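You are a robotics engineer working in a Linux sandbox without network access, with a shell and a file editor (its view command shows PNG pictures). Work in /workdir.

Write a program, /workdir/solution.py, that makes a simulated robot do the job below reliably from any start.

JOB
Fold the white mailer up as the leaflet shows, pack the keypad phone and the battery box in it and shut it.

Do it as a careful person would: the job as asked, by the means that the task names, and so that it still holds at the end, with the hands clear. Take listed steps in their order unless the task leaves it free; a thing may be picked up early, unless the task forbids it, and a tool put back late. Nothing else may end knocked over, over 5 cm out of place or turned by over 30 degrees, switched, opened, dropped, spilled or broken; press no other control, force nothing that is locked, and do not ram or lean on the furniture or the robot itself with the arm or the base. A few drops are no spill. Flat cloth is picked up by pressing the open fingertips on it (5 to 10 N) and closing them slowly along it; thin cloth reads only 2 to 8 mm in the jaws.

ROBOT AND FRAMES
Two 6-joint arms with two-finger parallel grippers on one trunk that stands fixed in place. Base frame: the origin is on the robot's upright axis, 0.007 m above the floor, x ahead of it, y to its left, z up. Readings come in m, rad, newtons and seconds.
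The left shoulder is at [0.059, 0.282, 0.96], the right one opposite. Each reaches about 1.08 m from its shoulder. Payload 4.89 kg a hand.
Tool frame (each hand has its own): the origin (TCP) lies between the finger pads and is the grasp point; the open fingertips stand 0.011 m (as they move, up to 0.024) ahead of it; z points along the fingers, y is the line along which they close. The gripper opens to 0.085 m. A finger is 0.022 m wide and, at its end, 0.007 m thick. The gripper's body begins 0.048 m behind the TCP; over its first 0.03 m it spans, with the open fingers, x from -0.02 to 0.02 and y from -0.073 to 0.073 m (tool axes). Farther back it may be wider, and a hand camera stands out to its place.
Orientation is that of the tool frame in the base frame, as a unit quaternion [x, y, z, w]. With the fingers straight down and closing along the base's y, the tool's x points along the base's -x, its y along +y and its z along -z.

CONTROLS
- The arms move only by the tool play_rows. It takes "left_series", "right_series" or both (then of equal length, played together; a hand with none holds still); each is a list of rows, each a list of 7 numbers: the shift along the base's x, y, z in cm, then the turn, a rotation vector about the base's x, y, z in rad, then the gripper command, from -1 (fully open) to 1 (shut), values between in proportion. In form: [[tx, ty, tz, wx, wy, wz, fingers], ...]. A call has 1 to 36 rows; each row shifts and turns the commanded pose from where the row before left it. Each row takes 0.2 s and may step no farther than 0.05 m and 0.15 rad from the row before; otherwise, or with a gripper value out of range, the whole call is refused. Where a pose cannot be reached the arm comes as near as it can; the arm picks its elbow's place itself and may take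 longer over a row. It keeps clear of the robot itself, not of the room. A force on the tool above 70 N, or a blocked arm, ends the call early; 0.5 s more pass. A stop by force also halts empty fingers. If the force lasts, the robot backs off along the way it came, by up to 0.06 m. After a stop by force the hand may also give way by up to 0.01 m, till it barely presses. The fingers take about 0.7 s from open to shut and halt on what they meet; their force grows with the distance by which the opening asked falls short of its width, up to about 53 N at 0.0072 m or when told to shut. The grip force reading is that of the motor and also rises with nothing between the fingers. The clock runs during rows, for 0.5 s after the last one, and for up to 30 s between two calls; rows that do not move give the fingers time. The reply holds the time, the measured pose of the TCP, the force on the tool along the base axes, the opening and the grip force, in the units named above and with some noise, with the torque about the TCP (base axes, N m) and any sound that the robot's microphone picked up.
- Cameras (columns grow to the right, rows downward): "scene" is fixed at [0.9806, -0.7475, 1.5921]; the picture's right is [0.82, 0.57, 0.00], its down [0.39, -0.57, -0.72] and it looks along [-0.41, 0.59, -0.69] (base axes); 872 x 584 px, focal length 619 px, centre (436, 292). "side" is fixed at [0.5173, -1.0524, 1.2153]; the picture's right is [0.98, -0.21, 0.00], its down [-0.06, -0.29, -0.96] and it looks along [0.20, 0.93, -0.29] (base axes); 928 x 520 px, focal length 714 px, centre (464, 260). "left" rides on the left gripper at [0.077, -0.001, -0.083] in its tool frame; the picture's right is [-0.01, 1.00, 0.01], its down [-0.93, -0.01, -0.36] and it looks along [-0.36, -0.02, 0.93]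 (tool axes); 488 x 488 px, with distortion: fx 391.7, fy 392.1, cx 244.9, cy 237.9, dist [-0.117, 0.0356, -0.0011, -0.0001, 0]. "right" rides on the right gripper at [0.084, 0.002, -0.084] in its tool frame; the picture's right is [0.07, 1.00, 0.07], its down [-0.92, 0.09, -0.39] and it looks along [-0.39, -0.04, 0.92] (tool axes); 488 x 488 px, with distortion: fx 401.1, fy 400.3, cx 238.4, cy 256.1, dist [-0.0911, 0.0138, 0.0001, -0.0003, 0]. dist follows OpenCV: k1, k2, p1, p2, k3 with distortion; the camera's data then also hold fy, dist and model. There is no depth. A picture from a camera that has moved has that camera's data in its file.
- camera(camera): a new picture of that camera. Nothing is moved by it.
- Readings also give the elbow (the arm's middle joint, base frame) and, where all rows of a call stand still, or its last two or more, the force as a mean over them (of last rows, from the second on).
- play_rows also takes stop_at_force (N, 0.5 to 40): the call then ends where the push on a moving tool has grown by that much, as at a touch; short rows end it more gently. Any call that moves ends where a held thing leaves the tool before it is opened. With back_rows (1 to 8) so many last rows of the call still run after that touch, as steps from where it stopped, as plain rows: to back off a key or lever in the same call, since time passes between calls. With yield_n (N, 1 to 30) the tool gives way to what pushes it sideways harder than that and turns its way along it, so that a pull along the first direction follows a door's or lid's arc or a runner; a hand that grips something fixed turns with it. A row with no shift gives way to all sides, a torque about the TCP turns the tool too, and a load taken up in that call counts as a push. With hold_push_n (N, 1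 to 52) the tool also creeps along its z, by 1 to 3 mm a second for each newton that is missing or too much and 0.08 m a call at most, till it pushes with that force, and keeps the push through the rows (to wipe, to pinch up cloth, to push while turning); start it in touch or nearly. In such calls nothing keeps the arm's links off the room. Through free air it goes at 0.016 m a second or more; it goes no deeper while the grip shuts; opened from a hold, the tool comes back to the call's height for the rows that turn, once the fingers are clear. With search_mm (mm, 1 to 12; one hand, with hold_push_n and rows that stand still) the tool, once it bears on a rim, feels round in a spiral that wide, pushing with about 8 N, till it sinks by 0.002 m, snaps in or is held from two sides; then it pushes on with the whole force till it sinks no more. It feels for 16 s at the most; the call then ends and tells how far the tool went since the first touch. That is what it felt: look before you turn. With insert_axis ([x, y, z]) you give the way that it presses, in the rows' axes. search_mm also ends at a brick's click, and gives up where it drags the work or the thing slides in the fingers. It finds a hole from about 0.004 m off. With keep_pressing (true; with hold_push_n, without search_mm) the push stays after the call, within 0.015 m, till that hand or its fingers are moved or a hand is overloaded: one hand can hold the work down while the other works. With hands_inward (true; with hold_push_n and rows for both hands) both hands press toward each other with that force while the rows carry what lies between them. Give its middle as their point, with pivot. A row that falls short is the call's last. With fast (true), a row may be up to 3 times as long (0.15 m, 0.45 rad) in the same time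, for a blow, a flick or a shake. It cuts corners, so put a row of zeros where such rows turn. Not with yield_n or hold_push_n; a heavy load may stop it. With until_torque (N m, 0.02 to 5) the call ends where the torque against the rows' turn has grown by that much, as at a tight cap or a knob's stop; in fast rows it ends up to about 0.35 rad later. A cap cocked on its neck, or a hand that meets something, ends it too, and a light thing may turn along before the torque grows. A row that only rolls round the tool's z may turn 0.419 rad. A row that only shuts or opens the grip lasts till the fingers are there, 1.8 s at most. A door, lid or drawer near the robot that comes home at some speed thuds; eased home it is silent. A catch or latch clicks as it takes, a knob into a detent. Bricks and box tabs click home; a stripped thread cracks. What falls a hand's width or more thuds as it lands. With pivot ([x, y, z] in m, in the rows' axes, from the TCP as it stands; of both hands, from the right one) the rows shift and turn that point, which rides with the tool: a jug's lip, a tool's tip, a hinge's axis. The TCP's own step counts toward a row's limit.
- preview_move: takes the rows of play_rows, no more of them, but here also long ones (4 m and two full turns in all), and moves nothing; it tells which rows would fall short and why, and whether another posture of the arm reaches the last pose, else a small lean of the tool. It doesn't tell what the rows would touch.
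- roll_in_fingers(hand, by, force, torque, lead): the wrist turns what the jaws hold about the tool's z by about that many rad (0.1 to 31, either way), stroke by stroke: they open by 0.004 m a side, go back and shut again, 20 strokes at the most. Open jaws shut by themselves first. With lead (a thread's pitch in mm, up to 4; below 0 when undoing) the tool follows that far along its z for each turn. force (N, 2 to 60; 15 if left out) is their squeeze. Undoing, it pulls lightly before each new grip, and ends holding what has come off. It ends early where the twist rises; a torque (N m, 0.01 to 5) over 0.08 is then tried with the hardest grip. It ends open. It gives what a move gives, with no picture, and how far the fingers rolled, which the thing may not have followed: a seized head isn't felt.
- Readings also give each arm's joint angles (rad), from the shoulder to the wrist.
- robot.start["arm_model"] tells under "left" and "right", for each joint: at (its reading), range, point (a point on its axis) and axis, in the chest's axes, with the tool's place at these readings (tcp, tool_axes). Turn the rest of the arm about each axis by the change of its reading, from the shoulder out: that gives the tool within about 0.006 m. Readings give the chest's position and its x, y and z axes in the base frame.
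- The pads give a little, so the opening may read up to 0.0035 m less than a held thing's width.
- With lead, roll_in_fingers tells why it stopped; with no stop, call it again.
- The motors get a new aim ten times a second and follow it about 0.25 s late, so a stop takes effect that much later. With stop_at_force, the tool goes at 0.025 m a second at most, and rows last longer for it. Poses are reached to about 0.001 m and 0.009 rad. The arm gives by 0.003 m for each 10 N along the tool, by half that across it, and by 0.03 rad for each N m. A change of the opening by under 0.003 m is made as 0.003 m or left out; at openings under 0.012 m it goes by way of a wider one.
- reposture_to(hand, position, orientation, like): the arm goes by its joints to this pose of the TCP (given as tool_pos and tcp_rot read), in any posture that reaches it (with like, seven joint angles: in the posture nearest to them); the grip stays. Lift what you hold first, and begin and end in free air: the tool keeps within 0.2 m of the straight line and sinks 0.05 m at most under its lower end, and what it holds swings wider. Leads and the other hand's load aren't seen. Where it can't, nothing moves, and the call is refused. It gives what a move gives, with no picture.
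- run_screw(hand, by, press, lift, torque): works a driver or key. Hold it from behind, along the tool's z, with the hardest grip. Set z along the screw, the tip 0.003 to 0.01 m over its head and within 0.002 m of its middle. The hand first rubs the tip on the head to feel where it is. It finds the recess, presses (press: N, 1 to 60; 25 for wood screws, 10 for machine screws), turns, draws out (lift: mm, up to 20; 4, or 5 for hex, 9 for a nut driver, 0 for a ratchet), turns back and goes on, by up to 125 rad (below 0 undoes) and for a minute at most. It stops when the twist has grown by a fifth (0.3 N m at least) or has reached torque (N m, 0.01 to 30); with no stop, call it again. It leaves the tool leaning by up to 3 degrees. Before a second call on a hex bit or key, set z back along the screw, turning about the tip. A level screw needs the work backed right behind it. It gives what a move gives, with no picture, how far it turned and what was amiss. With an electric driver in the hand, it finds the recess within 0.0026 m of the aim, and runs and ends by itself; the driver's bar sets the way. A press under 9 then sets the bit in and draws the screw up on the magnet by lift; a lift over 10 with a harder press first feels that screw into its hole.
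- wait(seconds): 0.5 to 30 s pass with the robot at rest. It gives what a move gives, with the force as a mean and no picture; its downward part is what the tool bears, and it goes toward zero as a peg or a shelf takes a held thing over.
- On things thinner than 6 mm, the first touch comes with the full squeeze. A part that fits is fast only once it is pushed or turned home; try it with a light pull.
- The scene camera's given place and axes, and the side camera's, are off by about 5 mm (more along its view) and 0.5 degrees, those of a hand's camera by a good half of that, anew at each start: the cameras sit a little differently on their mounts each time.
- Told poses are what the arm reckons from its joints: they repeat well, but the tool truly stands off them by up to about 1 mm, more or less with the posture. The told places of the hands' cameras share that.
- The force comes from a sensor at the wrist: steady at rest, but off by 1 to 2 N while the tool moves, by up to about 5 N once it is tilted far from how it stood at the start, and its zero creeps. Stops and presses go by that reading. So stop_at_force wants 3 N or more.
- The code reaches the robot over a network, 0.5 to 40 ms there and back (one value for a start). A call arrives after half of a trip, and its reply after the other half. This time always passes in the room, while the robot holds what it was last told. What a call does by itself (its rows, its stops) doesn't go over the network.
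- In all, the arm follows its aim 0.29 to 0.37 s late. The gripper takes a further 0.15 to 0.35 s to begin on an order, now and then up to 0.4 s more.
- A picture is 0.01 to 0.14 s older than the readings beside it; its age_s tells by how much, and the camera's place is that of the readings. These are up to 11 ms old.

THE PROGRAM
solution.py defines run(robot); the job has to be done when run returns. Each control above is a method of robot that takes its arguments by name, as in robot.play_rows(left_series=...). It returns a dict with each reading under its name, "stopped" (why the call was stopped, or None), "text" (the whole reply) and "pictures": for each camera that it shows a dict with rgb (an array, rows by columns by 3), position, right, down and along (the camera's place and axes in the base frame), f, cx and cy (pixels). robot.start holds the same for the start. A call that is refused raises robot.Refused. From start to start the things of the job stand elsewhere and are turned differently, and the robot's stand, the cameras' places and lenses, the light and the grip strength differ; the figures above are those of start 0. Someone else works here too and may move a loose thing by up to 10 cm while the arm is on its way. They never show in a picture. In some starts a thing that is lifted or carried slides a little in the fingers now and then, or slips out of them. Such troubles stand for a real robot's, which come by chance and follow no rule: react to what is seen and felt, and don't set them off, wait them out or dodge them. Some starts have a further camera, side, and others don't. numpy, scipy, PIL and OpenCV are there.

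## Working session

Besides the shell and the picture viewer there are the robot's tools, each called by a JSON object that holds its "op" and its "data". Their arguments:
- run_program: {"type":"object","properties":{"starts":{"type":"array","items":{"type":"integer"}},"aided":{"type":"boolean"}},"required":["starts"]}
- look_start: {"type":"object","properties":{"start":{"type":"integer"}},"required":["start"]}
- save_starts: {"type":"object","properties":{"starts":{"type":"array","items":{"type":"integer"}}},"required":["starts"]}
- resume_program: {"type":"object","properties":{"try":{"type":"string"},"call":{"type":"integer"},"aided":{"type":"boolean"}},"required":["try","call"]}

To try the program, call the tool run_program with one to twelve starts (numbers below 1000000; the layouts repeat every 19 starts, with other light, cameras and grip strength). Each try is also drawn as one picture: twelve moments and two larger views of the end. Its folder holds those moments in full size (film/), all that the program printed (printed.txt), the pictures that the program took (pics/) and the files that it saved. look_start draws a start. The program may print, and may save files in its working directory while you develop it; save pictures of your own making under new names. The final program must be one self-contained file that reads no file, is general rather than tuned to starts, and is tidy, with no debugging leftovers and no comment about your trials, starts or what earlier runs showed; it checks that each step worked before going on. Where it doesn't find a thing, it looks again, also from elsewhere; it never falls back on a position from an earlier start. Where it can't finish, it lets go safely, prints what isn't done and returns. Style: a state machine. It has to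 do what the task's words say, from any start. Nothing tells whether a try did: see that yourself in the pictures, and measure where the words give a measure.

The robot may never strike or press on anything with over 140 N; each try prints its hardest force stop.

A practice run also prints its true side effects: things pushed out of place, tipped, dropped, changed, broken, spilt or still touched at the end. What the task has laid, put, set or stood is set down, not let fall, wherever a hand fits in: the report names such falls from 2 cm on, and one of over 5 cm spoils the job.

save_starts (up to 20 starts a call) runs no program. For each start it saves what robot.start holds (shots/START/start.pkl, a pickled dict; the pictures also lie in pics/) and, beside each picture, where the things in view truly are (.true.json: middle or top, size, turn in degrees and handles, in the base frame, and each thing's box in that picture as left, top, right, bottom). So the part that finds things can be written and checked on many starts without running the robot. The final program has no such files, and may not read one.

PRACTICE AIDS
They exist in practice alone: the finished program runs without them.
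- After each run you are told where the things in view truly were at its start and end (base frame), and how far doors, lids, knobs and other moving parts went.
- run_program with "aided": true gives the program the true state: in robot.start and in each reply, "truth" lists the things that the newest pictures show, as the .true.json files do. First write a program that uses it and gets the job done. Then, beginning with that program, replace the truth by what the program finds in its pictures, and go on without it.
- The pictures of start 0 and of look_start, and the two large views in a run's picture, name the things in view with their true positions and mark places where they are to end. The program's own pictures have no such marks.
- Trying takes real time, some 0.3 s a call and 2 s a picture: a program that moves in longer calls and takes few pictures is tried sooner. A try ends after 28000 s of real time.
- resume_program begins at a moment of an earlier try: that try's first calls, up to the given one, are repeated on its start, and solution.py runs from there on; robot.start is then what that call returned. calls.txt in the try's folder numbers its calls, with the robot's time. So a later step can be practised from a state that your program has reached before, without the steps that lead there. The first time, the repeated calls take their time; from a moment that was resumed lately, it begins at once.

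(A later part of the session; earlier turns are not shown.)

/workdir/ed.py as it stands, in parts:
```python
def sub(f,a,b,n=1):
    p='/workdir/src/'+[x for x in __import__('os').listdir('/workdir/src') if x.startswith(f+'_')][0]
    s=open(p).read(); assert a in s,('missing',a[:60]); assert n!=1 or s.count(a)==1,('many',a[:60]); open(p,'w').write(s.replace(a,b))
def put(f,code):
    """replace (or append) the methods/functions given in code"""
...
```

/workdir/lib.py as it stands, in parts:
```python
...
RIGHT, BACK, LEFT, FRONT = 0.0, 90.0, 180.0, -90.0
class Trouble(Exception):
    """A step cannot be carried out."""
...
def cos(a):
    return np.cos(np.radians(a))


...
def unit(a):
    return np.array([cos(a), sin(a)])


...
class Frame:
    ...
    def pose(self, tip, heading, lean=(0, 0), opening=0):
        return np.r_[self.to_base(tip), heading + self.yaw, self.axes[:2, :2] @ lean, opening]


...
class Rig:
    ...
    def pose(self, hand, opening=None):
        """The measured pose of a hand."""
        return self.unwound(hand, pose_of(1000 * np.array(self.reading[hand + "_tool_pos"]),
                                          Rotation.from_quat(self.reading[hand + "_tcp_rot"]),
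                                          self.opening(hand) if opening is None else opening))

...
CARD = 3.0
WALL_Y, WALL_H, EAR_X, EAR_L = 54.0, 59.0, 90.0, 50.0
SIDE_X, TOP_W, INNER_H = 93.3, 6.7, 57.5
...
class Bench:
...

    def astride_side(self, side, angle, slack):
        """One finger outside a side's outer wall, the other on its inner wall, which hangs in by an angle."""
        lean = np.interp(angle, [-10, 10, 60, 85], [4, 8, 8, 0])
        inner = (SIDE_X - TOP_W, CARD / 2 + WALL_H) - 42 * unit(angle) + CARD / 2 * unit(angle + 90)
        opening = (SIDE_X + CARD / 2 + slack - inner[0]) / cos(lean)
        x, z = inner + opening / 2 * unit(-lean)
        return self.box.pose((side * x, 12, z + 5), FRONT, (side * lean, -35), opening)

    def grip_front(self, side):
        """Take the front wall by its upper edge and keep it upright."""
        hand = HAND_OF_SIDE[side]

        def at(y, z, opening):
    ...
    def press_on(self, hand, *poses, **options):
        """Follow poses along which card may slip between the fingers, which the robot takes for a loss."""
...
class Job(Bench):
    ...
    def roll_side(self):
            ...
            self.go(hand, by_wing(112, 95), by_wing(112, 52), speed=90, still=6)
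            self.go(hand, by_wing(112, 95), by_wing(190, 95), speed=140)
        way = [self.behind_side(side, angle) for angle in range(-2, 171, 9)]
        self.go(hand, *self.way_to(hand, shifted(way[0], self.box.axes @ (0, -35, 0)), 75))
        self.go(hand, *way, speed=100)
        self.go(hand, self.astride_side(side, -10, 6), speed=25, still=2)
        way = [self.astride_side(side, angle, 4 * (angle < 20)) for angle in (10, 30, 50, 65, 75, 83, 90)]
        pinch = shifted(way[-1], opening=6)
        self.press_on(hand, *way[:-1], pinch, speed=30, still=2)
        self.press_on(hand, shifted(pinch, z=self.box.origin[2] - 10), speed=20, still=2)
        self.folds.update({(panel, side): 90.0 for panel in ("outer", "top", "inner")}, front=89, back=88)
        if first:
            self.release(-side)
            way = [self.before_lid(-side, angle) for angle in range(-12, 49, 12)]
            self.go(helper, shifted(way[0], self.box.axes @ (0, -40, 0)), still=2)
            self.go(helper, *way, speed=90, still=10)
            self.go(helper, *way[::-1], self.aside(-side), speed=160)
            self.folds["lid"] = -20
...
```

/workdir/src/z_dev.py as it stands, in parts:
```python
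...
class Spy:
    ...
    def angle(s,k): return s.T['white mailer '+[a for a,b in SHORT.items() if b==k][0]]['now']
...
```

```bash
cd /workdir && cat src/c_vision.py src/d_table.py src/e_plan.py
```

```text
# ---------------------------------------------------------------- pictures

class View:
    """A picture with its camera. The mount, shared by all views of one camera, corrects its told place."""

    def __init__(self, camera, picture, mount):
        self.camera = camera
        self.mount = mount
        self.told_eye = 1000 * np.array(picture["position"], float)
        told_axes = np.array([picture[key] for key in ("right", "down", "along")]).T
        self.told_axes = Rotation.from_matrix(told_axes).as_matrix()
        self.focal = np.array([picture["f"], picture.get("fy", picture["f"])])
        self.centre = np.array([picture["cx"], picture["cy"]]) - 0.5
        self.distortion = picture.get("dist", np.zeros(5))
        self.rgb = np.asarray(picture["rgb"], np.float32)
        self.smooth = cv2.GaussianBlur(self.rgb, (0, 0), 0.7)

    @property
    def eye(self):
        return self.told_eye + self.told_axes @ self.mount[:3]

    def project(self, points):
        local = (points - self.eye) @ self.told_axes @ cv2.Rodrigues(np.radians(self.mount[3:]))[0]
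        x, y = np.moveaxis(np.clip(local[..., :2] / np.maximum(local[..., 2:], 1.0), -4, 4), -1, 0)
        k1, k2, p1, p2, k3 = self.distortion
        r2 = np.minimum(x * x + y * y, 1.5)
        gain = 1 + r2 * (k1 + r2 * (k2 + r2 * k3))
        bent = [x * gain + 2 * p1 * x * y + p2 * (r2 + 2 * x * x), y * gain + p1 * (r2 + 2 * y * y) + 2 * p2 * x * y]
        return np.stack(bent, -1) * self.focal + self.centre

    def shows(self, pixels, margin=1):
        return np.all((pixels > margin) & (pixels < np.array(self.rgb.shape[1::-1]) - 1 - margin), -1)

    def colours(self, pixels):
        return cv2.remap(self.smooth, pixels.astype(np.float32), None, cv2.INTER_LINEAR,
                         borderMode=cv2.BORDER_REPLICATE)


class Chart:
    """A level grid over the work area; rows run along y and columns along x."""

    def __init__(self, low, high, z, cell):
        self.low, self.z, self.cell = np.array(low, float), z, cell
        self.size = ((high - self.low) // cell).astype(int)

    @property
    def points(self):
        x, y = np.meshgrid(*(low + self.cell * np.arange(size) for low, size in zip(self.low, self.size)))
        return np.stack([x, y, np.full(x.shape, self.z)], -1)

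    def draw(self, view):
        """The view's colours on the grid, and where it has any."""
        pixels = view.project(self.points)
        return view.colours(pixels), view.shows(pixels)

    def cells(self, points):
        """Row and column indices of points."""
        cells = np.round((np.asarray(points)[..., :2] - self.low) / self.cell)
        cells = np.clip(cells, 0, self.size - 1).astype(int)
        return cells[..., 1], cells[..., 0]


WORK_AREA = (80, -1000), (1360, 1048)


def search_blank(view, z):
    """The place at height z where the picture's bright outline is most like the flat blank's."""
    chart = Chart(*WORK_AREA, z, 8)
    colours, seen = chart.draw(view)
    blue = cv2.GaussianBlur(np.log(colours[..., 2] + 30), (0, 0), 0.8)
    slope = np.stack(np.gradient(blue)[::-1]) * ndimage.binary_erosion(seen, iterations=2)
    spectrum = np.fft.rfft2(slope / (np.hypot(*slope) + 0.04))
    inward = np.c_[-RIM_TANGENTS[:, 1], RIM_TANGENTS[:, 0]]
    best = -np.inf, None
    for yaw in range(0, 360, 4):
        turn = turn_z(yaw)[:2, :2]
        columns, rows = np.round(RIM @ turn.T / chart.cell).astype(int).T
        stencil = np.zeros(slope.shape)
        for axis in (0, 1):
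            np.add.at(stencil[axis], (rows, columns), inward @ turn[axis])
        match = np.fft.irfft2((spectrum * np.conj(np.fft.rfft2(stencil))).sum(0), blue.shape) / len(RIM)
        if match.max() > best[0]:
            best = match.max(), Frame(*chart.points[np.unravel_index(match.argmax(), match.shape)], yaw)
    return best


def rim_contrast(view, frame, folds, reach):
    """For the rim points in sight: how sharply white gives way to brown or dark at each step across the rim."""
    points, tangents = rim_seen_from(view.eye, frame, folds)
    pixels = view.project(points)
    along = view.project(points + tangents) - pixels
    inward = np.c_[along[:, 1], -along[:, 0]] / (np.hypot(*along.T)[:, None] + 1e-9)
    index = np.flatnonzero(view.shows(pixels, 3) & in_sight(view.eye, points, frame, folds))
    scale = view.focal[0] / np.linalg.norm(frame.origin - view.eye)
    half = max(3, int(2 * reach * scale))
    steps = np.arange(-half - 2, half + 3) / 2
    contrast = np.zeros((0, len(steps) - 4))
    if len(index):
        colours = view.colours(pixels[index, None] + steps[:, None] * inward[index, None])
        outer, inner = colours[:, :-4] + 10, colours[:, 4:] + 10
        brighter = (inner[..., 2] - outer[..., 2]) / (colours[..., 2].max(1, keepdims=True) + 10)
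        contrast = np.maximum(brighter, 0)
    return index, pixels[index], inward[index], steps[2:-2], contrast


def match_rim(view, frame, folds, reach):
    """Where the picture shows each rim point's edge: indices, pixels, normals and the count in sight."""
    index, pixels, inward, steps, contrast = rim_contrast(view, frame, folds, reach)
    rows = np.arange(len(index))
    peaks = (contrast[:, 1:-1] >= contrast[:, :-2]) & (contrast[:, 1:-1] > contrast[:, 2:])
    merit = peaks * np.minimum(contrast[:, 1:-1], 0.25) * (1 - 0.5 * (steps[1:-1] / steps[-1]) ** 2)
    at = merit.argmax(1) + 1
    before, peak, after = (contrast[rows, at + k] for k in (-1, 0, 1))
    offset = steps[at] + 0.25 * (after - before) / np.maximum(2 * peak - before - after, 1e-6)
    found = merit.max(1) > 0.07
    return index[found], (pixels + offset[:, None] * inward)[found], inward[found], len(index)


MOUNT_DOUBT = np.array([4.0, 4.0, 4.0, 0.4, 0.4, 0.4])


def fit_mailer(views, frame, folds, free=(), reaches=(8, 4, 2, 2), height=False, mounts=()):
    """Fit the mailer's place, the free folds and the given camera mounts to the rims in the views.

    Returns the frame, the folds and the share of the rim in sight that the pictures bear out.
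    """
    def unpack(values):
        for k, mount in enumerate(mounts):
            mount[:] = values[4 + len(free) + 6 * k:][:6]
        return Frame(*values[:4]), {**folds, **dict(zip(free, values[4:]))}

    def misfit(values, matches):
        state = unpack(values)
        return np.concatenate([((view.project(rim_seen_from(view.eye, *state)[0][index]) - pixels) * inward).sum(1)
                               for view, (index, pixels, inward, _) in zip(views, matches)])

    values = np.r_[frame.origin, frame.yaw, [folds[name] for name in free], np.ravel(mounts)]
    prior = np.r_[values[:4 + len(free)], np.zeros(6 * len(mounts))]
    doubt = np.r_[20, 20, 30 if height else 1e-3, 10, [15] * len(free), np.tile(MOUNT_DOUBT, len(mounts))]
    for reach in reaches:
        matches = [match_rim(view, *unpack(values), reach) for view in views]
        errors = misfit(values, matches)
        slopes = np.stack([misfit(values + 0.01 * step, matches) - errors for step in np.eye(len(values))], 1) / 0.01
        change = np.zeros(len(values))
        for tolerance in np.geomspace(reach, 0.6, 8):
            weights = 0.5 / (1 + ((errors + slopes @ change) / tolerance) ** 2) ** 2
            change = -np.linalg.solve((slopes.T * weights) @ slopes + np.diag(doubt ** -2.0),
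                                      (slopes.T * weights) @ errors + (values - prior) / doubt ** 2)
        values = values + change
    support = np.sum(np.abs(misfit(values, matches)) < 1.2) / max(60, sum(match[3] for match in matches))
    return *unpack(values), support


def find_blank(view, heights):
    """The flat blank's frame in one view, and the share of its rim that is borne out."""
    guess = max((search_blank(view, z) for z in heights), key=lambda found: found[0])[1]
    frame, _, support = fit_mailer([view], guess, {}, reaches=(16, 10, 6, 3, 3), height=True)
    return frame, support


# ---------------------------------------------------------------- the table and what lies on it

def tint(colours):
    """Hue-like coordinates that change little with the light."""
    logs = np.log(colours + 8)
    return np.stack([logs[..., 0] - logs[..., 1], logs[..., 1] - logs[..., 2]], -1)


def table_mask(view, chart, blank):
    """The cells that have the colour which surrounds the flat blank."""
    ring = np.c_[RIM + 14 * np.c_[RIM_TANGENTS[:, 1], -RIM_TANGENTS[:, 0]], np.zeros(len(RIM))]
    pixels = view.project(blank.to_base(ring))
    top = np.median(view.colours(pixels[None, view.shows(pixels)])[0], 0)
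    colours, seen = chart.draw(view)
    like = np.linalg.norm(tint(colours) - tint(top), axis=-1) < 0.45 * np.linalg.norm(tint(top))
    return like & seen & (colours[..., 0] > 0.35 * top[0])


class Table:
    """The top round the flat blank. Its edge frame lies on the near edge, with y pointing over the top."""

    def __init__(self, views, blank):
        self.chart = chart = Chart(*WORK_AREA, blank.origin[2], 3)
        local = blank.to_local(chart.points).reshape(-1, 3)[:, :2]
        card = np.any([panel.covers(local) for panel in PANELS.values()], 0).reshape(chart.points.shape[:2])
        card = ndimage.binary_dilation(card, iterations=4)
        layers = []
        for view in views:
            colours, seen = chart.draw(view)
            logs = cv2.GaussianBlur(np.log(colours + 8), (0, 0), 0.8)
            layers.append((logs, seen & ~card, table_mask(view, chart, blank)))
        middle = blank.to_base((0, WALL_Y, 0))
        rough = self.best_border(layers, middle, np.arange(-80, 80, 1.0), np.arange(20, 400, 3.0))[1]
        self.clarity, self.edge = self.best_border(layers, middle, rough.yaw + 90 + np.arange(-1, 1, 0.1),
                                                   rough.to_local(middle)[1] + np.arange(-6, 6, 0.5))
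        bare = np.any([top for _, _, top in layers], 0) | card
        for normal in (self.edge.yaw, self.edge.yaw + 180):
            clarity, end = self.best_border(layers, self.edge.to_base((0, 200, 0)), [normal],
                                            np.arange(150, 700, 3.0), 200)
            if clarity > 0.3:
                bare &= end.to_local(chart.points)[..., 1] > 0
        bare = ndimage.binary_closing(bare, iterations=3) | (self.edge.to_local(chart.points)[..., 1] < 10)
        self.room = chart.cell * ndimage.distance_transform_edt(ndimage.binary_fill_holes(bare))

    def best_border(self, layers, point, normals, depths, half_length=450):
        """The straight line, at one of the depths short of the point, along which the top most clearly ends."""
        best = -1.0, None
        for normal in normals:
            feet = point[:2] - depths[:, None] * unit(normal)
            line = feet[:, None] + np.arange(-half_length, half_length, 6)[:, None] * unit(normal - 90)
            near, far, farther = (self.chart.cells(line + by * unit(normal)) for by in (-4, 4, 10))
            total, count = 0, 0
            for logs, seen, top in layers:
                step = np.linalg.norm(logs[far] - logs[near], axis=-1)
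                total = total + step / (step + 0.4) * (seen[near] & seen[far] & top[farther])
                count = count + seen[near]
            score = total.sum(1) / (count.sum(1) + half_length / 6)
            if score.max() > best[0]:
                best = score.max(), Frame(*feet[score.argmax()], point[2], normal - 90)
        return best

    def room_at(self, points):
        """How far points are from anything that stands on the top, or from its ends."""
        return self.room[self.chart.cells(points)]


class Item:
    """A thing to pack: its frame stands on the table under its middle, with x along its length."""

    HEIGHT = 17.0

    def __init__(self, frame, length, width):
        self.frame, self.length, self.width = frame, length, width

    def distance(self, points):
        """How far points lie outside its footprint."""
        beyond = np.abs(self.frame.to_local(points)[..., :2]) - (self.length / 2, self.width / 2)
        return np.linalg.norm(np.maximum(beyond, 0), axis=-1)


ITEM_LENGTHS = {"phone": (88, 140), "battery box": (66, 110)}
ITEM_WIDTHS = (32, 72)


def find_item(view, name, z, allowed):
    """The named thing lying on a top at height z, where allowed(point) holds, or None."""
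    chart = Chart(*WORK_AREA, z + Item.HEIGHT / 2, 1.5)
    colours, seen = chart.draw(view)
    red, green, blue = np.moveaxis(colours + 8, -1, 0)
    if name == "phone":
        coloured = (blue > 1.2 * red) & (blue > 1.1 * green) & (red < 110)
    else:
        coloured = (green > 1.3 * red) & (green > 1.1 * blue)
    coloured = cv2.morphologyEx(np.uint8(coloured & seen), cv2.MORPH_CLOSE, np.ones((7, 7), np.uint8))
    best = 0.75, None
    for contour in cv2.findContours(coloured, cv2.RETR_EXTERNAL, cv2.CHAIN_APPROX_SIMPLE)[0]:
        centre, cells, angle = rect = cv2.minAreaRect(contour)
        frame = Frame(*(chart.low + chart.cell * np.array(centre)), z, angle + 90 * (cells[1] > cells[0]))
        eye = frame.to_local(view.eye)
        length, width = chart.cell * (np.sort(cells)[::-1] + 1) - 0.8 * Item.HEIGHT * np.abs(eye[:2]) / eye[2]
        corners = np.c_[chart.low + chart.cell * cv2.boxPoints(rect), [chart.z] * 4]
        sized = ITEM_LENGTHS[name][0] < length < ITEM_LENGTHS[name][1] and ITEM_WIDTHS[0] < width < ITEM_WIDTHS[1]
        if sized and view.shows(view.project(corners), 4).all() and allowed(frame.origin):
            squareness = cv2.contourArea(cv2.convexHull(contour)) / np.prod(cells)
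            if squareness > best[0]:
                best = squareness, Item(frame, length, width)
    return best[1]


# ---------------------------------------------------------------- sliding the flat blank into place
# Two shut fingertips in opposite inner corners cage the blank, so that it follows the hands.

EDGE_Y = -35.0
LAST_PULL = 55.0
CAGE_CORNER = np.array([145.0, 66.5])
CAGES = [np.array(signs) for signs in ((1, 1), (1, -1), (-1, 1), (-1, -1))]
UPRIGHT_REACH = 330.0, 900.0


def distance_to_segment(points, a, b):
    run = b - a
    share = np.clip(((points - a) * run).sum(-1) / (run * run).sum(-1), 0, 1)
    return np.linalg.norm(points - a - share[..., None] * run, axis=-1)


def crowding(points, table, items):
    """How much too near the points along the last but one axis come to fixed things, and to the loose ones."""
    fixed = np.maximum(20 - table.room_at(points), 0).sum(-1)
    loose = sum(np.maximum(22 - item.distance(points), 0).max(-1) for item in items)
    return fixed + loose


def working_outline():
    """Points that must be free while the blank is pulled over the edge and folded."""
    beside_lid = [(side * x, y) for side in (-1, 1) for x in (120, 160, 200) for y in (215, 255)]
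    return np.vstack([RIM[::5], RIM[::5] - (0, LAST_PULL), np.array(beside_lid) - (0, LAST_PULL)])


def plan_slide(blank, table, items, arm_base):
    """The cheapest way to a working place at the table's edge: a list of (cage, frames), or None.

    A cage is given by the signs of the right hand's corner.
    """
    start = table.edge.to_local(blank.origin)
    goal_depth = LAST_PULL - EDGE_Y
    us, vs, yaws = start[0] + np.arange(-400, 401, 20), goal_depth + np.arange(0, 241, 20), np.arange(-180, 180, 7.5)
    u, v, yaw = np.meshgrid(us, vs, yaws, indexing="ij")

    def placed(points):
        x, y = np.transpose(points)
        c, s = cos(yaw)[..., None], sin(yaw)[..., None]
        along = u[..., None] + c * x - s * y
        return table.edge.to_base(np.stack([along, v[..., None] + s * x + c * y, 0 * along], -1))

    def span(hand, points):
        return np.linalg.norm(points[..., :2] - arm_base[hand], axis=-1)

    first = (len(us) // 2, np.abs(vs - start[1]).argmin(), np.abs(wrap(yaws + table.edge.yaw - blank.yaw)).argmin())
    toll = 1 + (crowding(placed(RIM[::5]), table, items) / 2) ** 2
    node = np.arange((len(CAGES) + 1) * u.size).reshape(-1, *u.shape)
    links = []
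    for layer, cage in zip(node, CAGES):
        tips = dict(zip(HANDS, np.moveaxis(placed([-cage * CAGE_CORNER, cage * CAGE_CORNER]), -2, 0)))
        able = np.ones(u.shape, bool)
        for hand, other in (HANDS, HANDS[::-1]):
            able &= (span(hand, tips[hand]) > UPRIGHT_REACH[0]) & (span(hand, tips[hand]) < UPRIGHT_REACH[1] - 20)
            able &= table.edge.to_local(tips[hand])[..., 1] > 12
            able &= distance_to_segment(tips[hand][..., :2], arm_base[other], tips[other][..., :2]) > 210
        able &= tips["left"][..., 1] > tips["right"][..., 1] - 100
        links.append((layer[able], node[-1][able], np.full(able.sum(), 25.0)))
        for axis in range(3):
            both = able & np.roll(able, 1, axis) & ((axis == 2) | (np.indices(u.shape)[axis] > 0))
            links.append((layer[both], np.roll(layer, 1, axis)[both], (toll + np.roll(toll, 1, axis))[both] / 2))
    tails, heads, tolls = map(np.concatenate, zip(*links))
    graph = sparse.csr_matrix((tolls, (tails, heads)), shape=(node.size, node.size))
    cost, before = sparse.csgraph.dijkstra(graph, False, node[-1][first], return_predecessors=True)

    goals = np.s_[:, 0, len(yaws) // 2]
    strain = sum(np.maximum(span(hand, placed([(0, 110 - LAST_PULL)])[goals])[:, 0] - 740, 0) ** 2
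                 + np.maximum(400 - span(hand, placed([(side * SIDE_END, 0)])[goals])[:, 0], 0) ** 2
                 for side, hand in HAND_OF_SIDE.items())
    total = cost[node[-1][goals]] + strain / 30 + 2 * crowding(placed(working_outline())[goals], table, items) ** 2
    if not np.isfinite(total.min()):
        return None
    legs, at = [], node[-1][goals][total.argmin()]
    while at >= 0:
        layer, *cell = np.unravel_index(at, node.shape)
        if layer == len(CAGES):
            frames = []
        else:
            if not frames:
                legs.insert(0, (CAGES[layer], frames))
            cell = tuple(cell)
            frames.insert(0, Frame(*table.edge.to_base((u[cell], v[cell], 0)), table.edge.yaw + yaw[cell]))
        at = before[at]
    if legs:
        last = legs[-1][1][-1]
        legs[-1][1].append(Frame(*last.to_base((0, -LAST_PULL, 0)), last.yaw))
    return legs
```

```bash
cd /workdir; cat build.py ed.py lg; cat geo.py t1.py; ./lg 1; ls runs | tail -5; ls runs/035_start15
```

```text
import sys,glob
parts=sorted(glob.glob('/workdir/src/[a-y]_*.py'))
code=''.join(open(p).read() for p in parts)
open('/workdir/lib.py','w').write(code)
if len(sys.argv)>1 and sys.argv[1]=='final':
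    open('/workdir/solution.py','w').write(code)
elif len(sys.argv)>1:
    conf=dict(a.split('=',1) for a in sys.argv[2:])
    open('/workdir/solution.py','w').write(code+'\nCONF='+repr(conf)+'\n'+open('/workdir/src/z_dev.py').read())
def sub(f,a,b,n=1):
    p='/workdir/src/'+[x for x in __import__('os').listdir('/workdir/src') if x.startswith(f+'_')][0]
    s=open(p).read(); assert a in s,('missing',a[:60]); assert n!=1 or s.count(a)==1,('many',a[:60]); open(p,'w').write(s.replace(a,b))
def put(f,code):
    """replace (or append) the methods/functions given in code"""
    import re
    p='/workdir/src/'+[x for x in __import__('os').listdir('/workdir/src') if x.startswith(f+'_')][0]
    s=open(p).read(); code=code.strip('\n')+'\n'; ind=re.match(' *',code).group()
    for blk in re.split(r'\n+(?=%sdef )'%ind,code):
        blk=blk.rstrip('\n')+'\n'; name=re.match(r' *def (\w+)',blk).group(1)
        m=re.search(r'^%sdef %s\(.*\n(?:(?:%s .*)?\n)*'%(ind,name,ind),s,re.M)
        if m:
            old=m.group(); s=s[:m.start()]+blk+old[len(old.rstrip('\n'))+1:]+s[m.end():]
        else: s=s.rstrip('\n')+('\n\n' if ind else '\n\n\n')+blk
    open(p,'w').write(s)
#!/bin/bash
for d in $(ls -d /workdir/runs/*|tail -${1:-1}); do echo $d $(cd $d; ls s*.pkl 2>/dev/null| sed 's/.pkl//'); grep -v '^  *[~^]*$' $d/log.txt; done
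"""offline clearance checker: gripper vs panels (mailer frame)"""
from lib import *
np.set_printoptions(suppress=True,precision=1,linewidth=200)
O=Frame(0,0,0,0)
def profile(w):
    P={0:[(0,5),(5.9,6.5),(6,12),(36,12),(45,28),(88,61),(105,42),(118,38)],40:[(0,25),(5.9,26.5),(6,32),(36,32),(46,51),(97,67),(112,42),(118,38)],85:[(0,47.5),(5.9,49),(6,54.5),(36,54.5),(47,74),(103,68),(112,42),(118,38)]}
    a,b=(0,40) if w<40 else (40,85); t=(w-a)/(b-a)
    out=(1-t)*np.array(P[a])+t*np.array(P[b])
    return np.vstack([out,[(118,-1),(np.interp(w,[0,85],[73,61]),-1),(np.interp(w,[0,85],[73,61]),12),(37,w/2),(0,w/2)]])
def sdpoly(p,V):
    a=V; e=np.roll(V,-1,0)-V; d=p[:,None]-a
    t=np.clip((d*e).sum(-1)/((e*e).sum(-1)+1e-9),0,1); dist=np.linalg.norm(d-t[...,None]*e,axis=-1).min(1)
    c=((a[:,1]>p[:,None,1])!=((a+e)[:,1]>p[:,None,1]))&(d[...,0]<e[:,0]*d[...,1]/(e[:,1]+1e-12))
    return np.where(c.sum(1)%2,-dist,dist)
def comb(*q):
    q=np.stack(q); return np.linalg.norm(np.maximum(q,0),axis=0)+np.minimum(q.max(0),0)
def sd(pose,pts):
    l=(pts-pose[:3])@tool_of(pose)[1].as_matrix(); x,y,h=l[:,0],np.abs(l[:,1]),-l[:,2]
    k=24-tip_ahead(pose[6]); H=h+k
    f=comb(sdpoly(np.c_[h,y],profile(pose[6])),np.abs(x)-np.interp(h,[36,38,59,61],[11,14,14,19.5]))
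    body=comb(np.hypot(x,y)-38,118-H); box=comb(-57-x,x,y-22,105-H,H-148); cam=comb(x-100,-x,y-22,105-H,H-145)
    return np.min([f,body,box,cam],0),h
GR={n:(lambda g:g[p.covers(g)])(np.vstack([np.mgrid[-220:221:2,-114:272:2].reshape(2,-1).T.astype(float),p.points])) for n,p in PANELS.items()}
def nm(n): return n if isinstance(n,str) else n[0]+'-+'[n[1]>0]
def check(pose,folds,lim=8):
    pl=fold_panels(O,folds); out={}
    for n in PANELS:
        rot,sh=pl[n]; pts=np.c_[GR[n],np.full(len(GR[n]),1.5)]@rot.T+sh
        d,h=sd(pose,pts); i=d.argmin()
        if d[i]-1.5<lim: out[n]=(d[i]-1.5,h[i])
    return out
def show(tag,pose,folds,lim=8):
    print(tag,pose,' '.join(f'{nm(n)}:{d:.0f}@h{h:.0f}' for n,(d,h) in check(pose,folds,lim).items()))
CL=np.mgrid[-60:102:5,-76:77:5,0:260:5].reshape(3,-1).T.astype(float)
def cloud(pose):
    pts=pose[:3]+(CL*(1,1,-1))@tool_of(pose)[1].as_matrix().T; return pts[sd(pose,pts)[0]<0.5]
def hands(a,b): return sd(a,cloud(b))[0].min()
from geo import *
b=Bench.__new__(Bench); b.box=O
base={'front':85,'back':84,**{(w+' ear',s):92 for w in('front','back') for s in(-1,1)},('outer',-1):90,('top',-1):90,('inner',-1):90}
hold=O.pose((-38,-6,6),FRONT-90,(-22,0)); show('hold',hold,base,15)
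for a in (0,10,20,30,45,60,75,90,110,130,150,170):
    p=b.behind_side(1,a); show(a,p,{**base,('outer',1):min(a,90),('top',1):max(a-90,0)})
print(hands(p,hold))
for a in (-10,10,30,50,70,80,90):
    p=b.astride_side(1,a,0); show(a,p,{**base,('outer',1):90,('top',1):90,('inner',1):a})
/workdir/runs/035_start15 s133_roll_side
begin 16:03:15
== roll_side
#115 t243 let_go R(36,-8,14) e(0,1,0) F(-1,0,-1) box(0,0,2 0/0) F=80 B=77 L=1 lfe=94 rfe=94 lbe=92 rbe=92
#116 t245 grip_front R(45,-59,75) e(0,1,0) F(-1,0,1) w32
#117 t248 grip_front R(45,-54,29) e(0,0,-1) F(0,0,-1) w3 box(0,0,2 0/0) F=90
#118 t250 roll_side L(-174,95,122) e(1,0,0) F(-3,-2,0)
#119 t254 roll_side L(-112,52,122) e(0,0,0) F(-2,-1,1) box(0,0,3 1/1) F=91 B=92 L=4 lw=5
#120 t256 roll_side L(-189,94,122) e(1,-1,0) F(-3,-2,0) box(0,0,2 0/0) F=90 B=84 L=1 lw=1
#121 t258 roll_side L(-204,-84,-20) e(0,-1,0) F(-2,-1,-3)
#122 t264 roll_side L(-48,10,77) e(0,0,0) F(-2,-1,0) box(1,1,2 0/0) B=82 lo=90 lt=68 li=13
#123 t266 roll_side L(-73,11,73) e(0,-1,0) F(-1,-1,0) w56 box(0,0,2 0/0) lo=85 lt=79 li=10
#124 t270 press_on L(-89,12,27) e(1,0,4) F(-2,0,8) w9 box(2,1,2 0/0) B=83 lfe=90 lbe=90 lo=90 lt=71 li=109
#125 t273 press_on L(-89,11,9) e(1,-1,19) F(-12,0,46) w10 box(2,1,3 0/0) B=88 lt=90 li=90 heard: click, click
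#126 t275 press_on lF(-10,0,45) R(45,-54,30) e(0,0,0) F(0,-1,1) w30 box(2,1,2 0/0) lt=92 li=89
#127 t276 press_on lF(-10,0,45) R(44,-54,80) e(-1,0,0) F(0,1,0) w30
#128 t279 roll_side lF(-10,0,45) R(19,-13,140) e(-1,0,0) F(-2,0,2) lt=93 li=88
#129 t284 roll_side lF(-9,0,45) R(19,110,120) e(-1,-1,1) F(-1,-2,3) box(2,0,2 0/0) B=85 L=-41
#130 t287 roll_side lF(-9,1,44) R(229,-60,151) e(-1,0,1) F(-1,1,1) B=87 L=-20
#131 t288 press_on L(-90,11,11) e(0,-1,0) F(-2,-1,-2) w10 box(0,0,3 0/0)
#132 t290 press_on L(-90,12,12) e(0,0,1) F(-2,-1,-3) w30 box(1,1,2 0/0) lt=92
#133 t292 press_on L(-90,12,81) e(0,0,0) F(-2,-1,-2) w30
== roll_side
#134 t295 grip_front L(-45,-60,75) e(0,0,0) F(-1,-1,0) w30
#135 t298 grip_front L(-45,-54,30) e(0,0,0) F(0,-1,0) w3 box(0,0,2 0/0)
#136 t301 roll_side R(203,-82,-20) e(0,1,0) F(-2,0,4)
#137 t306 roll_side R(48,10,77) e(0,0,1) F(-1,1,5) ro=90 rt=68 ri=13
#138 t309 roll_side R(74,12,72) e(0,0,0) F(-2,0,5) w56 box(0,0,2 0/0) ro=84 rt=81 ri=10
#139 t312 press_on R(86,12,30) e(-4,0,7) F(-13,2,22) w22 box(1,0,2 0/0) B=88 rfe=89 rbe=89 ro=89 rt=98 ri=63
#140 t314 press_on R(87,13,30) e(0,0,0) F(1,0,6) w20 box(2,1,2 0/0) rt=91 ri=72 stops so far: 1, the hardest at 76 N stopped in row 7 (right hand): the force on the tool passed its limit at 76 N (the readings are from after the stop); the commanded pose is now the measured one
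press_on:853 < roll_side:1041 < advance:876 < run:1143 Trouble('a hand did not get through: stopped in row 7 (right hand): the force on the tool passed its limit at 76 N (the readings are from after the stop); the commanded pose is now the measured one')
real 146 16:05:40
031_start15
032_start15
033_start15
034_start15
035_start15
calls.txt
film
film.png
log.txt
printed.txt
s133_roll_side.pkl
solution.py
```

```bash
cd /workdir && cat > /tmp/e.py <<'E'
from ed import *
put('f','''
    def astride_side(self, side, angle, slack):
        """One finger outside a side's outer wall, the other on its inner wall, which hangs in by an angle.

        Toward the end the inner finger draws upward, which helps the tabs over the floor.
        """
        lean, radius = np.interp(angle, [-10, 10, 60, 85], [4, 8, 8, 0]), np.interp(angle, [10, 55, 90], [42, 46, 33])
        inner = (SIDE_X - TOP_W, CARD / 2 + WALL_H) - radius * unit(angle) + CARD / 2 * unit(angle + 90)
        opening = (SIDE_X + CARD / 2 + slack - inner[0]) / cos(lean)
        x, z = inner + opening / 2 * unit(-lean)
        return self.box.pose((side * x, 12, z + 5), FRONT, (side * lean, -35), opening)
''')
sub('g','''        self.press_on(hand, *way[:-1], pinch, speed=30, still=2)
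''','''        self.press_on(hand, *way[:3], speed=30)
        for w in way[3:-1]: self.press_on(hand, w, speed=30)
        self.press_on(hand, pinch, speed=30, still=2)
        if rig.opening(hand) > 12:
            raise Trouble("the inner wall did not come down")
''')
E
PYTHONPATH=. python3 /tmp/e.py && python3 build.py dev load=035_start15:133 until=pack
```

```text
(no output)
```

{"op": "resume_program", "data": {"try": "035_start15", "call": 133, "aided": true}}

```text
start 15: the program ran to its end; ended at 335 s after 22 calls; force stops 0; side effects: none; picture: runs/036_start15/film.png
truly, at the start (base frame, m): white mailer middle [0.719, 0.017, 0.75], turned 120.0 degrees; keypad phone middle [0.768, -0.261, 0.757], turned 57.0 degrees; white mailer inside top [0.715, 0.015, 0.751], turned 120.0 degrees; battery box middle [0.491, 0.265, 0.757], turned -75.0 degrees; white mailer right inner wall middle [0.625, 0.18, 0.75], turned to 0.0 degrees (shut 90.0, open 0.0); white mailer right wall top middle [0.641, 0.152, 0.75], turned to 0.0 degrees (shut 90.0, open 0.0); white mailer right outer wall middle [0.658, 0.124, 0.75], turned to -0.0 degrees (shut 90.0, open 0.0); white mailer right front ear middle [0.734, 0.157, 0.75], turned to -0.0 degrees (shut 90.0, open 0.0); white mailer right back ear middle [0.591, 0.075, 0.75], turned to 0.0 degrees (shut 90.0, open 0.0); white mailer tuck flap middle [0.507, -0.104, 0.75], turned to -0.0 degrees (shut 90.0, open 0.0); white mailer left lid wing middle [0.626, -0.155, 0.75], turned to 0.0 degrees (shut 90.0, open 0.0); white mailer lid middle [0.575, -0.065, 0.75], turned to -0.0 degrees (shut 90.0, open 0.0); white mailer right lid wing middle [0.523, 0.025, 0.75], turned to 0.0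 degrees (shut 90.0, open 0.0); white mailer left back ear middle [0.704, -0.122, 0.75], turned to 0.0 degrees (shut 90.0, open 0.0); white mailer back wall middle [0.646, -0.024, 0.75], turned to -0.0 degrees (shut 90.0, open 0.0); white mailer front wall middle [0.791, 0.058, 0.75], turned to 0.0 degrees (shut 90.0, open 0.0)
truly, at the end (base frame, m): white mailer middle [0.55, -0.057, 0.75], turned -59.0 degrees; keypad phone middle [0.768, -0.261, 0.757], turned 57.0 degrees; white mailer inside top [0.554, -0.055, 0.751], turned -59.0 degrees; battery box middle [0.491, 0.265, 0.757], turned -75.0 degrees; white mailer left wall top middle [0.504, 0.02, 0.809], turned to 92.0 degrees (shut 90.0, open 0.0); white mailer left lid wing middle [0.559, 0.069, 0.859], turned to 1.4 degrees (shut 90.0, open 0.0); white mailer left front ear middle [0.478, 0.005, 0.778], turned to 89.5 degrees (shut 90.0, open 0.0); white mailer left outer wall middle [0.502, 0.023, 0.78], turned to 89.5 degrees (shut 90.0, open 0.0); white mailer left inner wall middle [0.506, 0.017, 0.78], turned to 87.3 degrees (shut 90.0, open 0.0); white mailer left back ear middle [0.53, 0.036, 0.778], turned to 89.5 degrees (shut 90.0, open 0.0); white mailer right wall top middle [0.597, -0.134, 0.809], turned to 93.1 degrees (shut 90.0, open 0.0); white mailer right outer wall middle [0.598, -0.137, 0.78], turned to 89.5 degrees (shut 90.0, open 0.0); white mailer right lid wing middle [0.666, -0.108, 0.859], turned to 0.2 degrees (shut 90.0, open 0.0); white mailer front wall middle [0.504, -0.085, 0.779], turned to 90.0 degrees (shut 90.0, open 0.0); white mailer lid middle [0.613, -0.02, 0.858], turned to -19.5 degrees (shut 90.0, open 0.0); white mailer tuck flap middle [0.636, -0.006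, 0.932], turned to 0.5 degrees (shut 90.0, open 0.0)
truly, parts that move: white mailer right inner wall turns from 90 (shut) to 0 (open) degrees: 0 at the start, 0 to 109.2 on the way, 86.2 at the end; white mailer right wall top turns from 90 (shut) to 0 (open) degrees: 0 at the start, -0.4 to 98.2 on the way, 93.1 at the end; white mailer right outer wall turns from 90 (shut) to 0 (open) degrees: -0 at the start, -0 to 90.5 on the way, 89.5 at the end; white mailer right front ear turns from 90 (shut) to 0 (open) degrees: -0 at the start, -0 to 94.4 on the way, 89.5 at the end; white mailer right back ear turns from 90 (shut) to 0 (open) degrees: 0 at the start, 0 to 92.4 on the way, 89.5 at the end; white mailer tuck flap turns from 90 (shut) to 0 (open) degrees: -0 at the start, -0 to 0.5 on the way, 0.5 at the end; white mailer left lid wing turns from 90 (shut) to 0 (open) degrees: 0 at the start, 0 to 4.6 on the way, 1.4 at the end; white mailer lid turns from 90 (shut) to 0 (open) degrees: -0 at the start, -41 to 3.5 on the way, -19.5 at the end
```

```bash
cd /workdir && ./lg
```

```text
/workdir/runs/036_start15 s149_slide_box s155_pack
begin 16:08:47
== roll_side
#134 t295 grip_front L(-45,-60,75) e(0,0,0) F(-1,-1,0) w30 box(1,1,2 0/0) F=90 B=88 L=-20 lfe=90 rfe=94 lbe=90 rbe=92 lo=90 lt=92 li=87 lw=1
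#135 t298 grip_front L(-44,-54,30) e(1,0,0) F(0,-1,0) w3 box(1,-1,2 0/0)
#136 t301 roll_side R(203,-83,-20) e(0,0,0) F(-2,0,4) box(0,0,2 0/0)
#137 t306 roll_side R(47,10,77) e(0,0,0) F(-1,-1,6) ro=90 rt=68 ri=13
#138 t309 roll_side R(73,12,72) e(0,0,0) F(-3,-1,4) w56 ro=86 rt=79 ri=10
#139 t312 press_on R(76,12,29) e(0,0,0) F(-2,0,3) w40 box(0,0,2 0/0) ro=90 rt=98 ri=40 stopped in row 9 (right hand): the held thing left the tool; the commanded pose is now the measured one
#140 t312 press_on R(76,12,29) e(0,0,1) F(-2,0,4) w40
#141 t314 press_on R(81,12,26) e(0,0,0) F(-2,0,3) w28 rfe=92 rbe=91 ri=56
#142 t316 press_on R(85,12,28) e(0,0,0) F(-5,1,3) w23 box(1,0,3 0/0) rfe=89 rbe=89 rt=98 ri=63
#143 t317 press_on R(87,12,30) e(0,0,0) F(-2,1,2) w16 box(0,0,3 0/1) rt=77 ri=93
#144 t319 press_on R(90,12,32) e(0,0,0) F(-1,1,0) w9 box(0,0,4 0/1) F=91 rt=71 ri=109
#145 t322 press_on R(90,12,9) e(0,0,19) F(-4,-1,51) w9 box(0,0,2 0/0) F=90 B=89 ro=90 rt=94 ri=86 heard: click, click
#146 t323 press_on R(90,12,10) e(0,0,-1) F(-2,1,0) w9 box(0,0,3 0/0) ro=90
#147 t325 press_on R(90,12,11) e(0,0,0) F(-3,0,2) w30 box(0,0,2 0/0) rt=93
#148 t326 press_on R(90,11,81) e(0,-1,0) F(-1,-1,3) w30
#149 t328 roll_side R(230,-60,150) e(0,0,0) F(-1,1,0)
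== slide_box
#150 t330 slide_box L(-45,16,30) e(0,0,0) F(1,-1,1) w3 box(0,70,2 0/0) L=-20
#151 t331 press_on L(-45,-54,30) e(0,0,0) F(0,-1,0) w30 box(0,0,2 0/0)
#152 t333 press_on L(-45,-54,80) e(-1,0,0) F(-1,0,0) w30
#153 t335 slide_box L(-229,-60,150) e(1,0,0) F(0,0,0)
0.8017057569296375 -20.08212409789608
real 82 16:10:09
```

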